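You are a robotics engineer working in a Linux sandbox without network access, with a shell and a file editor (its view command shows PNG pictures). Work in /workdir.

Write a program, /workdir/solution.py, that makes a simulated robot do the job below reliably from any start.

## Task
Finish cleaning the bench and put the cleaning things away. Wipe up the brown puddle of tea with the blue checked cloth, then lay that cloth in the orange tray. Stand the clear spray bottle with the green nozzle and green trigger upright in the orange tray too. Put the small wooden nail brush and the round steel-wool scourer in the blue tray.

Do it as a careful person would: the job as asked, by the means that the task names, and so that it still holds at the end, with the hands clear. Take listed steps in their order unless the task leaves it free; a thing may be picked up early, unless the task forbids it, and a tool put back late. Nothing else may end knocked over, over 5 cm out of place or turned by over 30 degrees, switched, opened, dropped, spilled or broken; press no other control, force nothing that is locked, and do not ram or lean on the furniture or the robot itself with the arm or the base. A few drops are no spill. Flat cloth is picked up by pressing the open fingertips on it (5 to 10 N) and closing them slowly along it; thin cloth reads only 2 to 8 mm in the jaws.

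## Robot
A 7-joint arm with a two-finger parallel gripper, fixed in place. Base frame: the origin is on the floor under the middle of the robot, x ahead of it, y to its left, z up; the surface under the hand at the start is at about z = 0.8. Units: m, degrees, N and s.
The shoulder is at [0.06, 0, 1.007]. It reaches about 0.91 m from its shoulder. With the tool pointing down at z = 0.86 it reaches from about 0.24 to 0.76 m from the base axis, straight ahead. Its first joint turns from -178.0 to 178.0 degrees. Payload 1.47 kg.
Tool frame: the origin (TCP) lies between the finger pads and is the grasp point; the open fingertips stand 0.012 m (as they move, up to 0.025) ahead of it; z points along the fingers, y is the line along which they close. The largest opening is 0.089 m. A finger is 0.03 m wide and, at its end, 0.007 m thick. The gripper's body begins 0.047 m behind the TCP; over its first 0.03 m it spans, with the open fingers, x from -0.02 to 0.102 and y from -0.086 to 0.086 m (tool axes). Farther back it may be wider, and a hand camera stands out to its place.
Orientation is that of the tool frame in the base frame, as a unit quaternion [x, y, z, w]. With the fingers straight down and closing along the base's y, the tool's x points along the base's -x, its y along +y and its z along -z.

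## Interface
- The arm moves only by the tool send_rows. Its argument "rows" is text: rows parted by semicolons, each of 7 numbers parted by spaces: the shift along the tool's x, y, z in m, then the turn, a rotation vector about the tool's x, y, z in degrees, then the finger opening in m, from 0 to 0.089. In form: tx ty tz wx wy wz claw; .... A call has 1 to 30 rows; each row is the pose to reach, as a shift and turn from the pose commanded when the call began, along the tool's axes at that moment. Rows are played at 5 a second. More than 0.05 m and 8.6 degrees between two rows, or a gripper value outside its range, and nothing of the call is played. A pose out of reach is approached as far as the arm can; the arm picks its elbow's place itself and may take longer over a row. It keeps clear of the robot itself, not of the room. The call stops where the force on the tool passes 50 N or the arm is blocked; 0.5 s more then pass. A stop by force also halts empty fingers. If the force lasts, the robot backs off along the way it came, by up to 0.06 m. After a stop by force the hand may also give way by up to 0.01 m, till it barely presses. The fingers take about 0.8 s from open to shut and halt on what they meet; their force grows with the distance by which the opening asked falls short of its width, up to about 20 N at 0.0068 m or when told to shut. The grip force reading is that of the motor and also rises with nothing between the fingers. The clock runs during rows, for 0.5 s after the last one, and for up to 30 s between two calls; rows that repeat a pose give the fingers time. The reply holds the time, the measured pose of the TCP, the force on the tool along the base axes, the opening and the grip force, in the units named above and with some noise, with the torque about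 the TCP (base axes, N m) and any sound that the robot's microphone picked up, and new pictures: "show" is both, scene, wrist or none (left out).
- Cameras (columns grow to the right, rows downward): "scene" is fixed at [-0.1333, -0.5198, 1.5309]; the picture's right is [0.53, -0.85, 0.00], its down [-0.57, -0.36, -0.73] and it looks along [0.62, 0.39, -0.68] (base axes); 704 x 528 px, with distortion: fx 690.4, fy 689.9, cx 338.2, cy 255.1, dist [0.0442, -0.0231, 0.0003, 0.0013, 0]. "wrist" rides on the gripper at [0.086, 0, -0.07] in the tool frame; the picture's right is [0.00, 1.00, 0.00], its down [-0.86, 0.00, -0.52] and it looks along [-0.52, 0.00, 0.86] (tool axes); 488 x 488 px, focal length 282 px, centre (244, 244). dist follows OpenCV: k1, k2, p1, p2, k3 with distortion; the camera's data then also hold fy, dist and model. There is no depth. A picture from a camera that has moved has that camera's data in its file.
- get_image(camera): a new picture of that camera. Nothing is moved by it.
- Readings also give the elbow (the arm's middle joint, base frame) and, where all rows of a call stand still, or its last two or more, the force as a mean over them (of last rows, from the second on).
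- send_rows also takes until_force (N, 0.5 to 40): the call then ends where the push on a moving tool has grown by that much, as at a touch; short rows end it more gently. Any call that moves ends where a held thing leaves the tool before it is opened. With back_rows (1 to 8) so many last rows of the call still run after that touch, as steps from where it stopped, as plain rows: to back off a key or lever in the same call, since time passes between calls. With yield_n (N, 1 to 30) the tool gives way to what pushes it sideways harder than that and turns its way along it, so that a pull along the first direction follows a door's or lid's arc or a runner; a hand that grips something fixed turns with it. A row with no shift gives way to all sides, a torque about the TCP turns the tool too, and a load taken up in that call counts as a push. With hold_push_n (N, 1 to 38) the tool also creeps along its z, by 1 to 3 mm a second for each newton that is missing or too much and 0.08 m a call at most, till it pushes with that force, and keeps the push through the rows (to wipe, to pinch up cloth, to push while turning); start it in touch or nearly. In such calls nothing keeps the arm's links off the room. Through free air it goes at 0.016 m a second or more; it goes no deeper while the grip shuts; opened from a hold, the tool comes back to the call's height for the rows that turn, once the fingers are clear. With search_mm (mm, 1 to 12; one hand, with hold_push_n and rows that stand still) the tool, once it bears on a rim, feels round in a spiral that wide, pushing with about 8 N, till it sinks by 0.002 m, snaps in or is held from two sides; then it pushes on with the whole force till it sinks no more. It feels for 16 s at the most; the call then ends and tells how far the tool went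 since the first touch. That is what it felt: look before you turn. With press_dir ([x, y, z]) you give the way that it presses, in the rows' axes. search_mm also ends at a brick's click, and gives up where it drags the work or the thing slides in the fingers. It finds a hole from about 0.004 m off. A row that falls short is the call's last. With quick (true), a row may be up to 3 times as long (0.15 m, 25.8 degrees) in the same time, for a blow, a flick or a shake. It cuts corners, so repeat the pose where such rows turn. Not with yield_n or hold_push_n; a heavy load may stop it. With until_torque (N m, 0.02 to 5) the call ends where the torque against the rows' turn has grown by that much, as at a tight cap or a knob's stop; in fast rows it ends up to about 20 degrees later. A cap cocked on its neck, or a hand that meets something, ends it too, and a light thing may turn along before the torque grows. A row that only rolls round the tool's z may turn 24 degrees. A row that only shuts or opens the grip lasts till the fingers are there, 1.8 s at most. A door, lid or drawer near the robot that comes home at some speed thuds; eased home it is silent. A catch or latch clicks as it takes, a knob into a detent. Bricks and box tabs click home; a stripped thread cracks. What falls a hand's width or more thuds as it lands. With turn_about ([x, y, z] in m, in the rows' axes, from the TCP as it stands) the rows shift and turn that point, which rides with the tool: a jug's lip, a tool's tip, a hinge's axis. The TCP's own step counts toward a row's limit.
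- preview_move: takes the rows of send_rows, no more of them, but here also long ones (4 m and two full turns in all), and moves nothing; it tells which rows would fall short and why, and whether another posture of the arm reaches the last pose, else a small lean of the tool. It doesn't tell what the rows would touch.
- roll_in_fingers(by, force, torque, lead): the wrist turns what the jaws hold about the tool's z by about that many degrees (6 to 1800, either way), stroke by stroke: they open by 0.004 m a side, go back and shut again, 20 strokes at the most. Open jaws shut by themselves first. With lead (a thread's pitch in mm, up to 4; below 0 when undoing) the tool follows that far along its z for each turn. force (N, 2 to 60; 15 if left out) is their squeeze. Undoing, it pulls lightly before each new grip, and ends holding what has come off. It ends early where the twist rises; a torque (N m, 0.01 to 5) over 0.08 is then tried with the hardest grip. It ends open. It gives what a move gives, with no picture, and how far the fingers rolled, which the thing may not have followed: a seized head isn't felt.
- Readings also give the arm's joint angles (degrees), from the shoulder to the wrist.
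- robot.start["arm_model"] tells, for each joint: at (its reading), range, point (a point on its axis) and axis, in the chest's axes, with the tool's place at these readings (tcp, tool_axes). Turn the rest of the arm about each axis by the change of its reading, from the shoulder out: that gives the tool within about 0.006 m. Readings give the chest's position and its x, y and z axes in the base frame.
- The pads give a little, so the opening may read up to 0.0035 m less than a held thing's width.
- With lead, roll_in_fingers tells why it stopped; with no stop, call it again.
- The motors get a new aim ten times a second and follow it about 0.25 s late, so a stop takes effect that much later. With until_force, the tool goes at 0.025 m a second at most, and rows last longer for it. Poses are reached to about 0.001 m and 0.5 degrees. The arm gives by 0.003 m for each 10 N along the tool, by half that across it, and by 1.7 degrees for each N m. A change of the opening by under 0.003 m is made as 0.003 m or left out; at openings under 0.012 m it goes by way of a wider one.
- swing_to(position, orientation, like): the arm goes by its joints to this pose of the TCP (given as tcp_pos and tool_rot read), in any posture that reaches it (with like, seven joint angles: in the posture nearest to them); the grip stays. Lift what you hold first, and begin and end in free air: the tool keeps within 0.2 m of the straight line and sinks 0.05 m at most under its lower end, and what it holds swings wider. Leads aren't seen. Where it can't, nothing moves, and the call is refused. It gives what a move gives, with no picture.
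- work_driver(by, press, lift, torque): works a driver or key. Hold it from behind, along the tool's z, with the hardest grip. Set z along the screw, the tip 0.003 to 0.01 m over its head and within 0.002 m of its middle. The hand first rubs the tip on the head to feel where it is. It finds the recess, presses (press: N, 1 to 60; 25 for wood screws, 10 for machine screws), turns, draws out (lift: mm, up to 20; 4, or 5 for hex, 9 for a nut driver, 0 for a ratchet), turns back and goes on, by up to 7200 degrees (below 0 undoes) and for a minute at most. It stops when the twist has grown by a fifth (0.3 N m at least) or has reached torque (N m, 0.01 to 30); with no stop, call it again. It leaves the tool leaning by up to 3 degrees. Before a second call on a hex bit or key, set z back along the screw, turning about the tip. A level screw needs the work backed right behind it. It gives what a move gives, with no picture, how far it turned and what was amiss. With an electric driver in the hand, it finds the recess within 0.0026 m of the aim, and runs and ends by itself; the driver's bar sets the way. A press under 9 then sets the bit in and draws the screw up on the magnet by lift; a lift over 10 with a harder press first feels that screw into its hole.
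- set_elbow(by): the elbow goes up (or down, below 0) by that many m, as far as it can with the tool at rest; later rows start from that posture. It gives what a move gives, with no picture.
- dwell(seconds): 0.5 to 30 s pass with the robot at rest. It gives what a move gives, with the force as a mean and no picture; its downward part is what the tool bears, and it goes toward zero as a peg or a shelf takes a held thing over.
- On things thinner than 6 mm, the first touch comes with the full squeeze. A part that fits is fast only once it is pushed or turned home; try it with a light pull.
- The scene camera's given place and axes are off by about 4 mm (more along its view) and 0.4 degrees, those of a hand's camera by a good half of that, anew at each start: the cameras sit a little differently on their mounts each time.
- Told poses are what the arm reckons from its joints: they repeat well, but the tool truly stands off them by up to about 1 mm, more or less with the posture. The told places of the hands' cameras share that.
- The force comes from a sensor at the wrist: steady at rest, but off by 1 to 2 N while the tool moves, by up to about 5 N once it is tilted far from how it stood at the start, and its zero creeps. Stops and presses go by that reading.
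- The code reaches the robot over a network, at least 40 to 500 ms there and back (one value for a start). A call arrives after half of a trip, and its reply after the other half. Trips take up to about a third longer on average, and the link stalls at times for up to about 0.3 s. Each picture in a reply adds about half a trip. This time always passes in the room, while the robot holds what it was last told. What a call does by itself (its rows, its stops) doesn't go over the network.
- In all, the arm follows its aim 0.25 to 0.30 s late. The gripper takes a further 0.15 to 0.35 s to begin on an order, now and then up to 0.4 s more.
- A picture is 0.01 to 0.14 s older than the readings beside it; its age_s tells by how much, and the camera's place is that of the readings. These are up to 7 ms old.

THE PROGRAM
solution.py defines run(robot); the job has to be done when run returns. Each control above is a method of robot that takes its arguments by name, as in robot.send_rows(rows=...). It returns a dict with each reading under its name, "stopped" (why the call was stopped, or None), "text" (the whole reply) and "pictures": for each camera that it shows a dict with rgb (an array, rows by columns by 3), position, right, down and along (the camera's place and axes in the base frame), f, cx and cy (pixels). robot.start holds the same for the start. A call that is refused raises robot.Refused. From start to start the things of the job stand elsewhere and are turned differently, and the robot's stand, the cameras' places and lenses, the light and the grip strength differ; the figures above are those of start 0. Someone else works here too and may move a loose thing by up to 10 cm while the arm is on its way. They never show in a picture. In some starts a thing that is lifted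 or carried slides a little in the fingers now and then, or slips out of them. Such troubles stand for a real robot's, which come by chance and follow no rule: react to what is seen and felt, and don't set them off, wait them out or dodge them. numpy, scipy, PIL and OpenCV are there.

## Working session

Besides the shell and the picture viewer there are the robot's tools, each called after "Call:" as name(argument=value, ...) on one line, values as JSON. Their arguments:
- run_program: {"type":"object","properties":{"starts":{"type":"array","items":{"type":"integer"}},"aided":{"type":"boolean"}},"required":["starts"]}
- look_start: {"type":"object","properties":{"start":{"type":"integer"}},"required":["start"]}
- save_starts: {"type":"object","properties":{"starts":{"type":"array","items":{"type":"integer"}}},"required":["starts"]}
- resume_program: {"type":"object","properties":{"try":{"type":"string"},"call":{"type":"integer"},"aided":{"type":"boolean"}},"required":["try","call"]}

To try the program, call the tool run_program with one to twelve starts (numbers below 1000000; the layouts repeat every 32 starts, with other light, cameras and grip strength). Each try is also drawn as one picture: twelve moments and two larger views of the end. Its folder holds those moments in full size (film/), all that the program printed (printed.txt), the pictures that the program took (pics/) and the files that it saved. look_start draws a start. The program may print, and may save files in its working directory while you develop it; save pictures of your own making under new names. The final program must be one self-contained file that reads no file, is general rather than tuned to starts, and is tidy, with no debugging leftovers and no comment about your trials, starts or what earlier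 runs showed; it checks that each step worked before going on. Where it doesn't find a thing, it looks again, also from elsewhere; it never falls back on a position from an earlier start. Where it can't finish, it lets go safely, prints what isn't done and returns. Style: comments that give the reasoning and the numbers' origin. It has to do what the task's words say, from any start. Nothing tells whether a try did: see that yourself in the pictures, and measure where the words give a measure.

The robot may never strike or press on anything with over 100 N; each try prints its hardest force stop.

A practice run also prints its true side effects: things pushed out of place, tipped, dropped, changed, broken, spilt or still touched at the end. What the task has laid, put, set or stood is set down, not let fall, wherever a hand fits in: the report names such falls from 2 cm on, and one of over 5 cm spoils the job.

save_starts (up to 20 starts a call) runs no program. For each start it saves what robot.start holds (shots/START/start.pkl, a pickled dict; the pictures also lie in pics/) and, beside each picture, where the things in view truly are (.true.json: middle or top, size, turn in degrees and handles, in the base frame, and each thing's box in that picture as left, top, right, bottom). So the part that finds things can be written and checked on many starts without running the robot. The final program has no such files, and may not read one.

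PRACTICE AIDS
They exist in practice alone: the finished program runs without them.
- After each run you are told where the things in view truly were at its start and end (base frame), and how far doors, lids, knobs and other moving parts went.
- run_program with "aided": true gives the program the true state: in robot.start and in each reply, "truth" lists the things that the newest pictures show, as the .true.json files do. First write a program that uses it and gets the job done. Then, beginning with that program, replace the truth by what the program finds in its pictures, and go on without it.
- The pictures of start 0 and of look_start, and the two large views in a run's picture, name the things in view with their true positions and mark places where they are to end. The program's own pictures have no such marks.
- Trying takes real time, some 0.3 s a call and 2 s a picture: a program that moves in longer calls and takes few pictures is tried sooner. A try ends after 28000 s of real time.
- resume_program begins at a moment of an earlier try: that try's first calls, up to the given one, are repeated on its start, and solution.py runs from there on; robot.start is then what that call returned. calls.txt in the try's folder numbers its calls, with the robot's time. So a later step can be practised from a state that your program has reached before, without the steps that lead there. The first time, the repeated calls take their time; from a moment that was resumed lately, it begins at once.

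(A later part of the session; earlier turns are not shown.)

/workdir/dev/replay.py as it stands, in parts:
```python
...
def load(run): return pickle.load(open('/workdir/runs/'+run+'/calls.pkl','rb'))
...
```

Call:
run_program(starts=[285,286,287,290,309,316], aided=false)

```text
start 285: the program ran to its end; ended at 377 s after 203 calls; force stops 0; side effects: none; picture: runs/040_start285/film.png
truly, at the start (base frame, m): checked cloth middle [0.367, -0.279, 0.803], its own corners [[0.434, -0.341, 0.805], [0.437, -0.337, 0.806], [0.419, -0.339, 0.809], [0.418, -0.334, 0.808]], 26% lying open; tray top [0.394, 0.183, 0.804], turned 75.0 degrees; green-topped spray bottle middle [0.35, -0.46, 0.907], turned -90.0 degrees; nail brush middle [0.531, -0.208, 0.817], turned -61.0 degrees; tray top [0.796, -0.061, 0.804], turned -174.0 degrees; steel scourer middle [0.525, -0.446, 0.817], turned 3.0 degrees; plastic tray middle [0.394, 0.183, 0.826], turned 75.0 degrees; checked cloth middle [0.398, 0.238, 0.807], its own corners [[0.349, 0.314, 0.809], [0.346, 0.312, 0.81], [0.363, 0.309, 0.813], [0.363, 0.304, 0.813]], 27% lying open; green nozzle middle [0.35, -0.406, 1.064], turned to 0.0 degrees (shut 0.0, open 90.0); green trigger middle [0.35, -0.405, 1.028], turned to -0.0 degrees (shut 0.0, open 30.0)
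truly, at the end (base frame, m): checked cloth middle [0.438, 0.122, 0.817], its own corners [[0.408, 0.074, 0.805], [0.416, 0.071, 0.805], [0.449, 0.057, 0.813], [0.45, 0.062, 0.815]], 14% lying open; tray top [0.394, 0.183, 0.804], turned 75.0 degrees; green-topped spray bottle middle [0.35, 0.139, 0.911], turned 7.0 degrees; nail brush middle [0.753, -0.105, 0.821], turned -24.0 degrees; tray top [0.796, -0.061, 0.804], turned -174.0 degrees; steel scourer middle [0.759, -0.027, 0.821], turned 1.0 degrees; spray head middle [0.859, -0.065, 0.945], turned 179.0 degrees; blue nozzle middle [0.91, -0.066, 1.068], turned to 0.0 degrees (shut 0.0, open 90.0); blue trigger middle [0.911, -0.066, 1.032], turned to -0.0 degrees (shut 0.0, open 30.0); blue-topped spray bottle middle [0.856, -0.065, 0.911], turned 179.0 degrees; spray head middle [0.347, 0.139, 0.945], turned 7.0 degrees; kitchen cleaner trigger middle [0.817, -0.336, 1.025], turned to -0.0 degrees (shut 0.0, open 20.0); measuring jug middle [0.725, 0.2, 0.872], turned 110.0 degrees; green nozzle middle [0.297, 0.133, 1.068], turned to 0.0 degrees (shut 0.0, open 90.0); plastic tray middle [0.796, -0.061, 0.826], turned -174.0 degrees; soap dispenser pump middle [0.91, -0.25, 0.958], slid to -0.0 (shut 0.0, open 0.013)
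truly, parts that move: green nozzle turns from 0 (shut) to 90 (open) degrees: 0 at the start, 0 to 0 on the way, 0 at the end; green trigger turns from 0 (shut) to 30 (open) degrees: -0 at the start, -0 to -0 on the way, -0 at the end; kitchen cleaner trigger turns from 0 (shut) to 20 (open) degrees: -0 at the start, -0 to -0 on the way, -0 at the end; blue nozzle turns from 0 (shut) to 90 (open) degrees: 0 at the start, 0 to 0 on the way, 0 at the end; blue trigger turns from 0 (shut) to 30 (open) degrees: -0 at the start, -0 to -0 on the way, -0 at the end; soap dispenser pump slides from 0 (shut) to 13 (open) mm: -0 at the start, -0 to -0 on the way, -0 at the end
All done.

start 286: the program ran to its end; ended at 571 s after 286 calls; force stops 0; side effects: nail brush was let fall 5 cm into its place; picture: runs/040_start286/film.png
truly, at the start (base frame, m): checked cloth middle [0.417, -0.229, 0.803], its own corners [[0.484, -0.291, 0.805], [0.487, -0.287, 0.806], [0.469, -0.289, 0.809], [0.468, -0.284, 0.808]], 26% lying open; tray top [0.418, 0.166, 0.804], turned -173.0 degrees; green-topped spray bottle middle [0.4, -0.41, 0.907], turned -90.0 degrees; nail brush middle [0.558, -0.477, 0.817], turned 56.0 degrees; tray top [0.81, 0.01, 0.804], turned -90.0 degrees; steel scourer middle [0.726, -0.386, 0.817], turned -110.0 degrees; plastic tray middle [0.418, 0.166, 0.826], turned -173.0 degrees; checked cloth middle [0.366, 0.149, 0.807], its own corners [[0.314, 0.074, 0.809], [0.318, 0.072, 0.81], [0.313, 0.089, 0.813], [0.318, 0.091, 0.813]], 27% lying open
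truly, at the end (base frame, m): checked cloth middle [0.451, 0.225, 0.819], its own corners [[0.396, 0.206, 0.815], [0.395, 0.21, 0.819], [0.394, 0.202, 0.815], [0.401, 0.198, 0.816]], 13% lying open; tray top [0.418, 0.166, 0.804], turned -173.0 degrees; green-topped spray bottle middle [0.483, 0.129, 0.911], turned -16.0 degrees; nail brush middle [0.833, -0.046, 0.821], turned -142.0 degrees; tray top [0.81, 0.01, 0.804], turned -90.0 degrees; steel scourer middle [0.767, 0.005, 0.821], turned -63.0 degrees; spray head middle [0.821, 0.072, 0.945], turned -97.0 degrees; blue nozzle middle [0.827, 0.123, 1.068], turned to 0.0 degrees (shut 0.0, open 90.0); blue trigger middle [0.827, 0.124, 1.032], turned to -0.0 degrees (shut 0.0, open 30.0); spray head middle [0.481, 0.13, 0.945], turned -16.0 degrees; green nozzle middle [0.432, 0.144, 1.068], turned to 0.0 degrees (shut 0.0, open 90.0); green trigger middle [0.431, 0.144, 1.032], turned to -0.0 degrees (shut 0.0, open 30.0); blue-topped spray bottle middle [0.821, 0.07, 0.911], turned -97.0 degrees; kitchen cleaner trigger middle [0.867, -0.286, 1.025], turned to -0.0 degrees (shut 0.0, open 20.0); plastic tray middle [0.81, 0.01, 0.826], turned -90.0 degrees; measuring jug middle [0.775, 0.25, 0.872], turned 110.0 degrees
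truly, parts that move: green nozzle turns from 0 (shut) to 90 (open) degrees: 0 at the start, 0 to 0 on the way, 0 at the end; green trigger turns from 0 (shut) to 30 (open) degrees: -0 at the start, -0 to -0 on the way, -0 at the end; blue nozzle turns from 0 (shut) to 90 (open) degrees: 0 at the start, 0 to 0 on the way, 0 at the end; right double base unit door turns from 0 (shut) to 108 (open) degrees: 0 at the start, 0 to 0 on the way, 0 at the end; left double base unit door turns from 0 (shut) to 108 (open) degrees: 0 at the start, 0 to 0 on the way, 0 at the end; blue trigger turns from 0 (shut) to 30 (open) degrees: -0 at the start, -0 to -0 on the way, -0 at the end; second drawer slides from 0 (shut) to 475 (open) mm: 0 at the start, 0 to 0 on the way, 0 at the end; kitchen cleaner trigger turns from 0 (shut) to 20 (open) degrees: -0 at the start, -0 to -0 on the way, -0 at the end
While trying to put the nail brush in the blue tray: stopped in row 21: the held thing left the tool; the commanded pose is now the measured one
While trying to put the nail brush in the blue tray: the brush is no longer where it was
All done.

start 287: the program ran to its end; ended at 470 s after 204 calls; force stops 0; side effects: none; picture: runs/040_start287/film.png
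truly, at the start (base frame, m): checked cloth middle [0.317, -0.279, 0.803], its own corners [[0.384, -0.341, 0.805], [0.387, -0.337, 0.806], [0.369, -0.339, 0.809], [0.368, -0.334, 0.808]], 26% lying open; tray top [0.403, 0.206, 0.804], turned 90.0 degrees; green-topped spray bottle middle [0.3, -0.46, 0.907], turned -90.0 degrees; nail brush middle [0.44, -0.197, 0.817], turned 128.0 degrees; tray top [0.71, -0.04, 0.804], turned -90.0 degrees; steel scourer middle [0.564, -0.403, 0.817], turned -110.0 degrees; plastic tray middle [0.403, 0.206, 0.826], turned 90.0 degrees; checked cloth middle [0.393, 0.26, 0.807], its own corners [[0.326, 0.322, 0.809], [0.323, 0.318, 0.81], [0.341, 0.32, 0.813], [0.342, 0.315, 0.813]], 27% lying open; blue nozzle middle [0.728, 0.073, 1.068], turned to 0.0 degrees (shut 0.0, open 90.0); blue trigger middle [0.728, 0.074, 1.032], turned to -0.0 degrees (shut 0.0, open 30.0); spray head middle [0.721, 0.022, 0.945], turned -97.0 degrees; measuring jug middle [0.675, 0.2, 0.872], turned 110.0 degrees; funnel middle [0.3, 0.47, 0.862], turned -90.0 degrees
truly, at the end (base frame, m): checked cloth middle [0.46, 0.159, 0.821], its own corners [[0.473, 0.098, 0.807], [0.475, 0.098, 0.808], [0.474, 0.096, 0.809], [0.479, 0.103, 0.81]], 12% lying open; tray top [0.403, 0.206, 0.804], turned 90.0 degrees; green-topped spray bottle middle [0.37, 0.151, 0.911], turned 21.0 degrees; nail brush middle [0.755, -0.08, 0.821], turned -118.0 degrees; tray top [0.71, -0.04, 0.804], turned -90.0 degrees; steel scourer middle [0.682, -0.074, 0.821], turned -67.0 degrees; spray head middle [0.721, 0.022, 0.945], turned -97.0 degrees; blue nozzle middle [0.728, 0.073, 1.068], turned to 0.0 degrees (shut 0.0, open 90.0); blue trigger middle [0.728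, 0.074, 1.032], turned to -0.0 degrees (shut 0.0, open 30.0); spray head middle [0.368, 0.15, 0.945], turned 21.0 degrees; blue-topped spray bottle middle [0.721, 0.019, 0.911], turned -97.0 degrees; green nozzle middle [0.32, 0.131, 1.068], turned to 0.0 degrees (shut 0.0, open 90.0); kitchen cleaner trigger middle [0.767, -0.336, 1.025], turned to -0.0 degrees (shut 0.0, open 20.0); green trigger middle [0.32, 0.131, 1.032], turned to -0.0 degrees (shut 0.0, open 30.0); soap dispenser pump middle [0.86, -0.25, 0.958], slid to -0.0 (shut 0.0, open 0.013); plastic tray middle [0.71, -0.04, 0.826], turned -90.0 degrees
truly, parts that move: blue nozzle turns from 0 (shut) to 90 (open) degrees: 0 at the start, 0 to 0 on the way, 0 at the end; blue trigger turns from 0 (shut) to 30 (open) degrees: -0 at the start, -0 to -0 on the way, -0 at the end; green nozzle turns from 0 (shut) to 90 (open) degrees: 0 at the start, 0 to 0 on the way, 0 at the end; green trigger turns from 0 (shut) to 30 (open) degrees: -0 at the start, -0 to -0 on the way, -0 at the end; kitchen cleaner trigger turns from 0 (shut) to 20 (open) degrees: -0 at the start, -0 to -0 on the way, -0 at the end; soap dispenser pump slides from 0 (shut) to 13 (open) mm: -0 at the start, -0 to -0 on the way, -0 at the end
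All done.

start 290: the program ran to its end; ended at 502 s after 266 calls; force stops 0; side effects: none; picture: runs/040_start290/film.png
truly, at the start (base frame, m): checked cloth middle [0.367, -0.229, 0.803], its own corners [[0.434, -0.291, 0.805], [0.437, -0.287, 0.806], [0.419, -0.289, 0.809], [0.418, -0.284, 0.808]], 26% lying open; tray top [0.43, 0.198, 0.804], turned -86.0 degrees; green-topped spray bottle middle [0.35, -0.41, 0.907], turned -90.0 degrees; nail brush middle [0.661, -0.409, 0.817], turned -143.0 degrees; tray top [0.76, 0.01, 0.804], turned -90.0 degrees; steel scourer middle [0.549, -0.206, 0.817], turned 152.0 degrees; green nozzle middle [0.35, -0.356, 1.064], turned to 0.0 degrees (shut 0.0, open 90.0); green trigger middle [0.35, -0.355, 1.028], turned to -0.0 degrees (shut 0.0, open 30.0); spray head middle [0.35, -0.408, 0.941], turned -90.0 degrees; sponge middle [0.69, -0.21, 0.816]; scrubbing brush middle [0.707, -0.52, 0.842], turned -10.0 degrees
truly, at the end (base frame, m): checked cloth middle [0.381, 0.244, 0.821], its own corners [[0.389, 0.169, 0.814], [0.395, 0.171, 0.814], [0.389, 0.169, 0.83], [0.388, 0.173, 0.831]], 12% lying open; tray top [0.43, 0.198, 0.804], turned -86.0 degrees; green-topped spray bottle middle [0.477, 0.254, 0.911], turned 24.0 degrees; nail brush middle [0.802, -0.028, 0.821], turned -50.0 degrees; tray top [0.76, 0.01, 0.804], turned -90.0 degrees; steel scourer middle [0.725, -0.039, 0.821], turned 156.0 degrees; spray head middle [0.771, 0.072, 0.945], turned -97.0 degrees; blue nozzle middle [0.778, 0.123, 1.068], turned to 0.0 degrees (shut 0.0, open 90.0); blue trigger middle [0.778, 0.124, 1.032], turned to -0.0 degrees (shut 0.0, open 30.0); kitchen cleaner trigger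 middle [0.817, -0.286, 1.025], turned to -0.0 degrees (shut 0.0, open 20.0); blue-topped spray bottle middle [0.771, 0.069, 0.911], turned -97.0 degrees; spray head middle [0.475, 0.253, 0.945], turned 24.0 degrees; soap dispenser pump middle [0.91, -0.2, 0.958], slid to -0.0 (shut 0.0, open 0.013); plastic tray middle [0.76, 0.01, 0.826], turned -90.0 degrees; sponge middle [0.69, -0.21, 0.816]
truly, parts that move: green nozzle turns from 0 (shut) to 90 (open) degrees: 0 at the start, 0 to 0 on the way, 0 at the end; green trigger turns from 0 (shut) to 30 (open) degrees: -0 at the start, -0 to -0 on the way, -0 at the end; blue nozzle turns from 0 (shut) to 90 (open) degrees: 0 at the start, 0 to 0 on the way, 0 at the end; blue trigger turns from 0 (shut) to 30 (open) degrees: -0 at the start, -0 to -0 on the way, -0 at the end; kitchen cleaner trigger turns from 0 (shut) to 20 (open) degrees: -0 at the start, -0 to -0 on the way, -0 at the end; soap dispenser pump slides from 0 (shut) to 13 (open) mm: -0 at the start, -0 to -0 on the way, -0 at the end
While trying to stand the bottle in the orange tray: stopped in row 4: the held thing left the tool; the commanded pose is now the measured one
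While trying to put the nail brush in the blue tray: stopped in row 4: the held thing left the tool; the commanded pose is now the measured one
All done.

start 309: the program ran to its end; ended at 473 s after 255 calls; force stops 0; side effects: none; picture: runs/040_start309/film.png
truly, at the start (base frame, m): checked cloth middle [0.422, 0.169, 0.803], its own corners [[0.513, 0.172, 0.805], [0.512, 0.177, 0.806], [0.501, 0.163, 0.809], [0.496, 0.165, 0.808]], 26% lying open; tray top [0.172, 0.503, 0.804], turned -138.0 degrees; green-topped spray bottle middle [0.537, 0.028, 0.907], turned -45.0 degrees; nail brush middle [0.433, 0.363, 0.817], turned -164.0 degrees; tray top [0.535, 0.594, 0.804], turned 34.0 degrees; steel scourer middle [0.665, 0.074, 0.817], turned -45.0 degrees; blue nozzle middle [0.432, 0.545, 1.068], turned to 0.0 degrees (shut 0.0, open 90.0); blue trigger middle [0.431, 0.544, 1.032], turned to -0.0 degrees (shut 0.0, open 30.0); plastic tray middle [0.172, 0.503, 0.826], turned -138.0 degrees; checked cloth middle [0.139, 0.459, 0.807], its own corners [[0.137, 0.368, 0.809], [0.142, 0.369, 0.81], [0.128, 0.38, 0.813], [0.131, 0.384, 0.813]], 26% lying open; spray head middle [0.477, 0.568, 0.945], turned 27.0 degrees; blue-topped spray bottle middle [0.479, 0.569, 0.911], turned 27.0 degrees; measuring jug middle [0.336, 0.76, 0.872], turned 155.0 degrees
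truly, at the end (base frame, m): checked cloth middle [0.173, 0.579, 0.817], its own corners [[0.225, 0.616, 0.806], [0.22, 0.62, 0.805], [0.219, 0.627, 0.827], [0.213, 0.623, 0.827]], 11% lying open; tray top [0.172, 0.503, 0.804], turned -138.0 degrees; green-topped spray bottle middle [0.249, 0.515, 0.911], turned 21.0 degrees; nail brush middle [0.58, 0.634, 0.821], turned -117.0 degrees; tray top [0.535, 0.594, 0.804], turned 34.0 degrees; steel scourer middle [0.558, 0.55, 0.821], turned 65.0 degrees; blue nozzle middle [0.432, 0.545, 1.068], turned to 0.0 degrees (shut 0.0, open 90.0); spray head middle [0.477, 0.568, 0.945], turned 27.0 degrees; blue trigger middle [0.431, 0.544, 1.032], turned to -0.0 degrees (shut 0.0, open 30.0); spray head middle [0.247, 0.515, 0.945], turned 21.0 degrees; green nozzle middle [0.199, 0.496, 1.068], turned to 0.0 degrees (shut 0.0, open 90.0); green trigger middle [0.198, 0.496, 1.032], turned to -0.0 degrees (shut 0.0, open 30.0); blue-topped spray bottle middle [0.479, 0.569, 0.911], turned 27.0 degrees; kitchen cleaner trigger middle [0.78, 0.447, 1.025], turned to -0.0 degrees (shut 0.0, open 20.0); plastic tray middle [0.535, 0.594, 0.826], turned 34.0 degrees; soap dispenser pump middle [0.785, 0.573, 0.958], slid to -0.0 (shut 0.0, open 0.013)
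truly, parts that move: blue nozzle turns from 0 (shut) to 90 (open) degrees: 0 at the start, 0 to 0 on the way, 0 at the end; blue trigger turns from 0 (shut) to 30 (open) degrees: -0 at the start, -0 to -0 on the way, -0 at the end; green nozzle turns from 0 (shut) to 90 (open) degrees: 0 at the start, 0 to 0 on the way, 0 at the end; green trigger turns from 0 (shut) to 30 (open) degrees: -0 at the start, -0 to -0 on the way, -0 at the end; right double base unit door turns from 0 (shut) to 108 (open) degrees: 0 at the start, 0 to 0 on the way, 0 at the end; left double base unit door turns from 0 (shut) to 108 (open) degrees: 0 at the start, 0 to 0 on the way, 0 at the end; second drawer slides from 0 (shut) to 475 (open) mm: 0 at the start, 0 to 0 on the way, 0 at the end; kitchen cleaner trigger turns from 0 (shut) to 20 (open) degrees: -0 at the start, -0 to -0 on the way, -0 at the end
While trying to stand the bottle in the orange tray: the bottle slid in the jaws
While trying to put the scourer in the blue tray: the scourer is no longer where it was
All done.

start 316: the program ran to its end; ended at 458 s after 230 calls; force stops 0; side effects: none; picture: runs/040_start316/film.png
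truly, at the start (base frame, m): checked cloth middle [0.317, -0.229, 0.803], its own corners [[0.384, -0.291, 0.805], [0.387, -0.287, 0.806], [0.369, -0.289, 0.809], [0.368, -0.284, 0.808]], 26% lying open; tray top [0.28, 0.255, 0.804], turned 74.0 degrees; green-topped spray bottle middle [0.3, -0.41, 0.907], turned -90.0 degrees; nail brush middle [0.454, -0.201, 0.817], turned -86.0 degrees; tray top [0.735, -0.006, 0.804], turned -4.0 degrees; steel scourer middle [0.418, -0.416, 0.817], turned 40.0 degrees; blue nozzle middle [0.623, 0.018, 1.068], turned to 0.0 degrees (shut 0.0, open 90.0); blue trigger middle [0.623, 0.018, 1.032], turned to -0.0 degrees (shut 0.0, open 30.0); spray head middle [0.674, 0.009, 0.945], turned -11.0 degrees; blue-topped spray bottle middle [0.676, 0.008, 0.911], turned -11.0 degrees; plastic tray middle [0.28, 0.255, 0.826], turned 74.0 degrees; checked cloth middle [0.285, 0.31, 0.807], its own corners [[0.238, 0.387, 0.809], [0.235, 0.385, 0.81], [0.252, 0.382, 0.813], [0.252, 0.377, 0.813]], 27% lying open; measuring jug middle [0.675, 0.25, 0.872], turned 110.0 degrees; green trigger middle [0.3, -0.355, 1.028], turned to -0.0 degrees (shut 0.0, open 30.0); plastic tray middle [0.735, -0.006, 0.826], turned -4.0 degrees
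truly, at the end (base frame, m): checked cloth middle [0.316, 0.196, 0.82], its own corners [[0.331, 0.272, 0.815], [0.325, 0.271, 0.816], [0.331, 0.268, 0.835], [0.328, 0.263, 0.835]], 13% lying open; tray top [0.28, 0.255, 0.804], turned 74.0 degrees; green-topped spray bottle middle [0.232, 0.229, 0.911], turned 5.0 degrees; nail brush middle [0.801, 0.021, 0.821], turned 33.0 degrees; tray top [0.735, -0.006, 0.804], turned -4.0 degrees; steel scourer middle [0.751, -0.052, 0.821], turned 174.0 degrees; blue nozzle middle [0.623, 0.018, 1.068], turned to 0.0 degrees (shut 0.0, open 90.0); spray head middle [0.674, 0.009, 0.945], turned -11.0 degrees; blue trigger middle [0.623, 0.018, 1.032], turned to -0.0 degrees (shut 0.0, open 30.0); kitchen cleaner trigger middle [0.767, -0.286, 1.025], turned to -0.0 degrees (shut 0.0, open 20.0); blue-topped spray bottle middle [0.676, 0.008, 0.911], turned -11.0 degrees; soap dispenser pump middle [0.86, -0.2, 0.958], slid to -0.0 (shut 0.0, open 0.013); plastic tray middle [0.735, -0.006, 0.826], turned -4.0 degrees; sponge middle [0.64, -0.21, 0.816]; kitchen cleaner middle [0.78, -0.32, 0.935], turned -70.0 degrees
truly, parts that move: blue nozzle turns from 0 (shut) to 90 (open) degrees: 0 at the start, 0 to 0 on the way, 0 at the end; blue trigger turns from 0 (shut) to 30 (open) degrees: -0 at the start, -0 to -0 on the way, -0 at the end; green trigger turns from 0 (shut) to 30 (open) degrees: -0 at the start, -0 to -0 on the way, -0 at the end; green nozzle turns from 0 (shut) to 90 (open) degrees: 0 at the start, 0 to 0 on the way, 0 at the end; kitchen cleaner trigger turns from 0 (shut) to 20 (open) degrees: -0 at the start, -0 to -0 on the way, -0 at the end; soap dispenser pump slides from 0 (shut) to 13 (open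) mm: -0 at the start, -0 to -0 on the way, -0 at the end
While trying to put the nail brush in the blue tray: the fingers met something on their way round the brush
All done.
```

```bash
cd /workdir; cp solution.py dev/final_040.py; d=runs/040_start286; sed -n '140,232p' $d/calls.txt | awk '{printf "%s:%s:%s ",$1,int($2),substr($4,1,4)}'; echo; python - <<'EOF'
import glob,json,cv2,numpy as np,sys
d='runs/040_start286/pics/'
T=[]
for f in sorted(glob.glob(d+'*_wrist.png')):
    n=int(f.split('/')[-1][:3])
    if not 165<=n<=275: continue
    j=json.load(open(f[:-3]+'json')); im=cv2.imread(f)
    A=np.array([j['right'],j['down'],j['along']]); s=A@(np.array([0.81,-0.03,0.82])-j['position'])
    if s[2]<0.02: continue
    u=s[:2]/s[2]*j['f']+[j['cx'],j['cy']]
    if not (0<u[0]<488 and 0<u[1]<488): continue
    h=int(np.clip(0.13/s[2]*j['f'],70,244)); c=np.clip(u.astype(int),h,488-h)
    t=cv2.resize(im[c[1]-h:c[1]+h,c[0]-h:c[0]+h],(250,250),interpolation=cv2.INTER_CUBIC)
    cv2.putText(t,'%d z%.2f'%(n,j['position'][2]),(3,15),0,0.55,(0,255,255),2); T.append(t)
while len(T)%6: T.append(T[0]*0)
cv2.imwrite('view/m1.png',np.vstack([np.hstack(T[i:i+6]) for i in range(0,len(T),6)]))
EOF
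```

```text
140:262:send 141:262:get_ 142:263:send 143:267:send 144:267:get_ 145:271:send 146:273:send 147:281:prev 148:288:send 149:293:send 150:296:send 151:297:send 152:297:prev 153:301:send 154:302:swin 155:304:send 156:304:get_ 157:305:swin 158:306:send 159:306:get_ 160:307:swin 161:308:send 162:308:get_ 163:310:prev 164:317:send 165:323:send 166:323:get_ 167:325:prev 168:331:send 169:336:send 170:336:get_ 171:340:send 172:340:get_ 173:344:send 174:345:send 175:349:prev 176:355:send 177:356:send 178:361:send 179:363:send 180:367:send 181:368:send 182:370:send 183:371:prev 184:375:send 185:377:swin 186:378:send 187:378:get_ 188:380:swin 189:382:send 190:382:get_ 191:384:swin 192:386:send 193:386:get_ 194:399:swin 195:400:send 196:400:get_ 197:401:prev 198:405:send 199:405:get_ 200:406:send 201:410:send 202:410:get_ 203:412:send 204:412:prev 205:415:send 206:416:swin 207:417:send 208:417:get_ 209:418:swin 210:419:send 211:420:get_ 212:422:swin 213:424:send 214:424:get_ 215:426:swin 216:427:send 217:427:get_ 218:441:swin 219:443:send 220:443:get_ 221:445:prev 222:448:send 223:448:get_ 224:449:send 225:453:send 226:454:get_ 227:457:send 228:459:send 229:466:prev 230:472:send 231:472:get_ 232:476:send 
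```

View /workdir/view/m1.png

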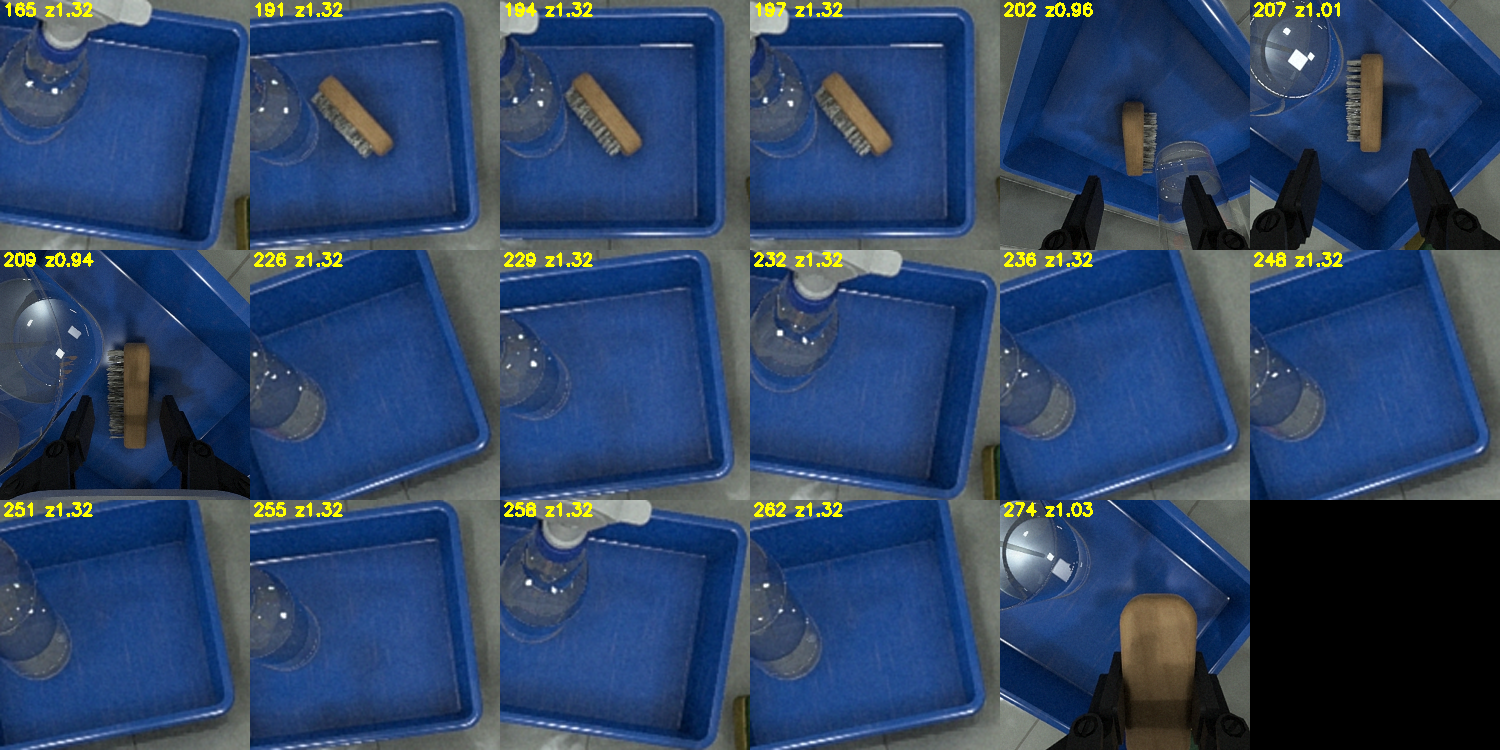

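```bash
cd /workdir && md5sum solution.py dev/final_040.py && cat /tmp/ends.py && python /tmp/ends.py 039 040 && ls runs/040_start286 && cat runs/040_start286/printed.txt && wc -l solution.py
```

```text
8941b8ff0906bee714e51435c0aa3875  solution.py
8941b8ff0906bee714e51435c0aa3875  dev/final_040.py
import sys,glob,cv2,numpy as np
tiles=[]
ds=[d for a in sys.argv[1:] for d in sorted(glob.glob('runs/'+a+'*'))]
for d in ds:
    f=sorted(glob.glob(d+'/film/*.png'))
    a,b=cv2.imread(f[1]),cv2.imread(f[-1])
    t=np.hstack([cv2.resize(x,(480,360),interpolation=cv2.INTER_AREA) for x in (a,b)])
    cv2.putText(t,d.split('start')[-1],(5,22),0,0.8,(0,0,255),2); tiles.append(t)
if len(tiles)%2: tiles.append(tiles[0]*0)
cv2.imwrite('view/m1.png',np.vstack([np.hstack(tiles[i:i+2]) for i in range(0,len(tiles),2)]))
calls.txt
film
film.png
pics
printed.txt
solution.py
While trying to put the nail brush in the blue tray: stopped in row 21: the held thing left the tool; the commanded pose is now the measured one
While trying to put the nail brush in the blue tray: the brush is no longer where it was
All done.
1584 solution.py
```

```bash
cd /workdir && sed -n '150,330p' runs/040_start286/calls.txt | cut -c1-200
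```

```text
150 296.0 s send_rows
151 297.6 s send_rows
152 297.7 s preview_move
153 301.3 s send_rows
154 302.8 s swing_to
155 304.3 s send_rows
156 304.4 s get_image
157 305.4 s swing_to
158 306.4 s send_rows
159 306.5 s get_image
160 307.4 s swing_to
161 308.4 s send_rows
162 308.5 s get_image
163 310.9 s preview_move
164 317.1 s send_rows
165 323.1 s send_rows
166 323.2 s get_image
167 325.3 s preview_move
168 331.6 s send_rows
169 336.2 s send_rows
170 336.3 s get_image
171 340.0 s send_rows
172 340.1 s get_image
173 344.3 s send_rows
174 345.7 s send_rows
175 349.4 s preview_move
176 355.6 s send_rows
177 356.8 s send_rows
178 361.0 s send_rows
179 363.4 s send_rows
180 367.2 s send_rows
181 368.2 s send_rows
182 370.4 s send_rows
183 371.3 s preview_move
184 375.9 s send_rows
185 377.4 s swing_to
186 378.4 s send_rows
187 378.5 s get_image
188 380.7 s swing_to
189 382.5 s send_rows
190 382.5 s get_image
191 384.5 s swing_to
192 386.3 s send_rows
193 386.4 s get_image
194 399.0 s swing_to
195 400.0 s send_rows
196 400.1 s get_image
197 401.6 s preview_move
198 405.1 s send_rows
199 405.1 s get_image
200 406.2 s send_rows
201 410.2 s send_rows
202 410.3 s get_image
203 412.2 s send_rows
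204 412.2 s preview_move
205 415.6 s send_rows
206 416.7 s swing_to
207 417.7 s send_rows
208 417.8 s get_image
209 418.9 s swing_to
210 419.9 s send_rows
211 420.0 s get_image
212 422.3 s swing_to
213 424.1 s send_rows
214 424.2 s get_image
215 426.1 s swing_to
216 427.9 s send_rows
217 427.9 s get_image
218 441.3 s swing_to
219 443.1 s send_rows
220 443.2 s get_image
221 445.1 s preview_move
222 448.7 s send_rows
223 448.8 s get_image
224 449.9 s send_rows
225 453.9 s send_rows
226 454.0 s get_image
227 457.8 s send_rows
228 459.2 s send_rows
229 466.6 s preview_move
230 472.4 s send_rows
231 472.4 s get_image
232 476.1 s send_rows
233 479.1 s send_rows
234 481.6 s send_rows
235 484.2 s send_rows
236 485.1 s preview_move
237 490.5 s send_rows
238 491.6 s swing_to
239 493.1 s send_rows
240 493.2 s get_image
241 495.4 s swing_to
242 497.2 s send_rows
243 497.3 s get_image
244 498.4 s swing_to
245 499.4 s send_rows
246 499.5 s get_image
247 500.8 s swing_to
248 501.8 s send_rows
249 501.9 s get_image
250 510.1 s swing_to
251 511.8 s send_rows
252 511.9 s get_image
253 514.1 s preview_move
254 518.2 s send_rows
255 518.3 s get_image
256 519.4 s send_rows
257 523.2 s send_rows
258 523.3 s get_image
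259 528.2 s send_rows
260 529.6 s send_rows
261 536.8 s preview_move
262 542.6 s send_rows
263 542.7 s get_image
264 545.6 s send_rows
265 548.6 s send_rows
266 551.4 s send_rows
267 553.6 s send_rows
268 554.4 s preview_move
269 558.0 s send_rows
270 559.2 s swing_to
271 560.2 s send_rows
272 560.3 s get_image
273 562.3 s swing_to
274 563.3 s send_rows
275 563.4 s get_image
276 564.5 s swing_to
277 565.5 s send_rows
278 565.6 s get_image
279 567.4 s swing_to
280 568.4 s send_rows
281 568.5 s get_image
282 569.5 s swing_to
283 570.5 s send_rows
284 570.6 s get_image
```

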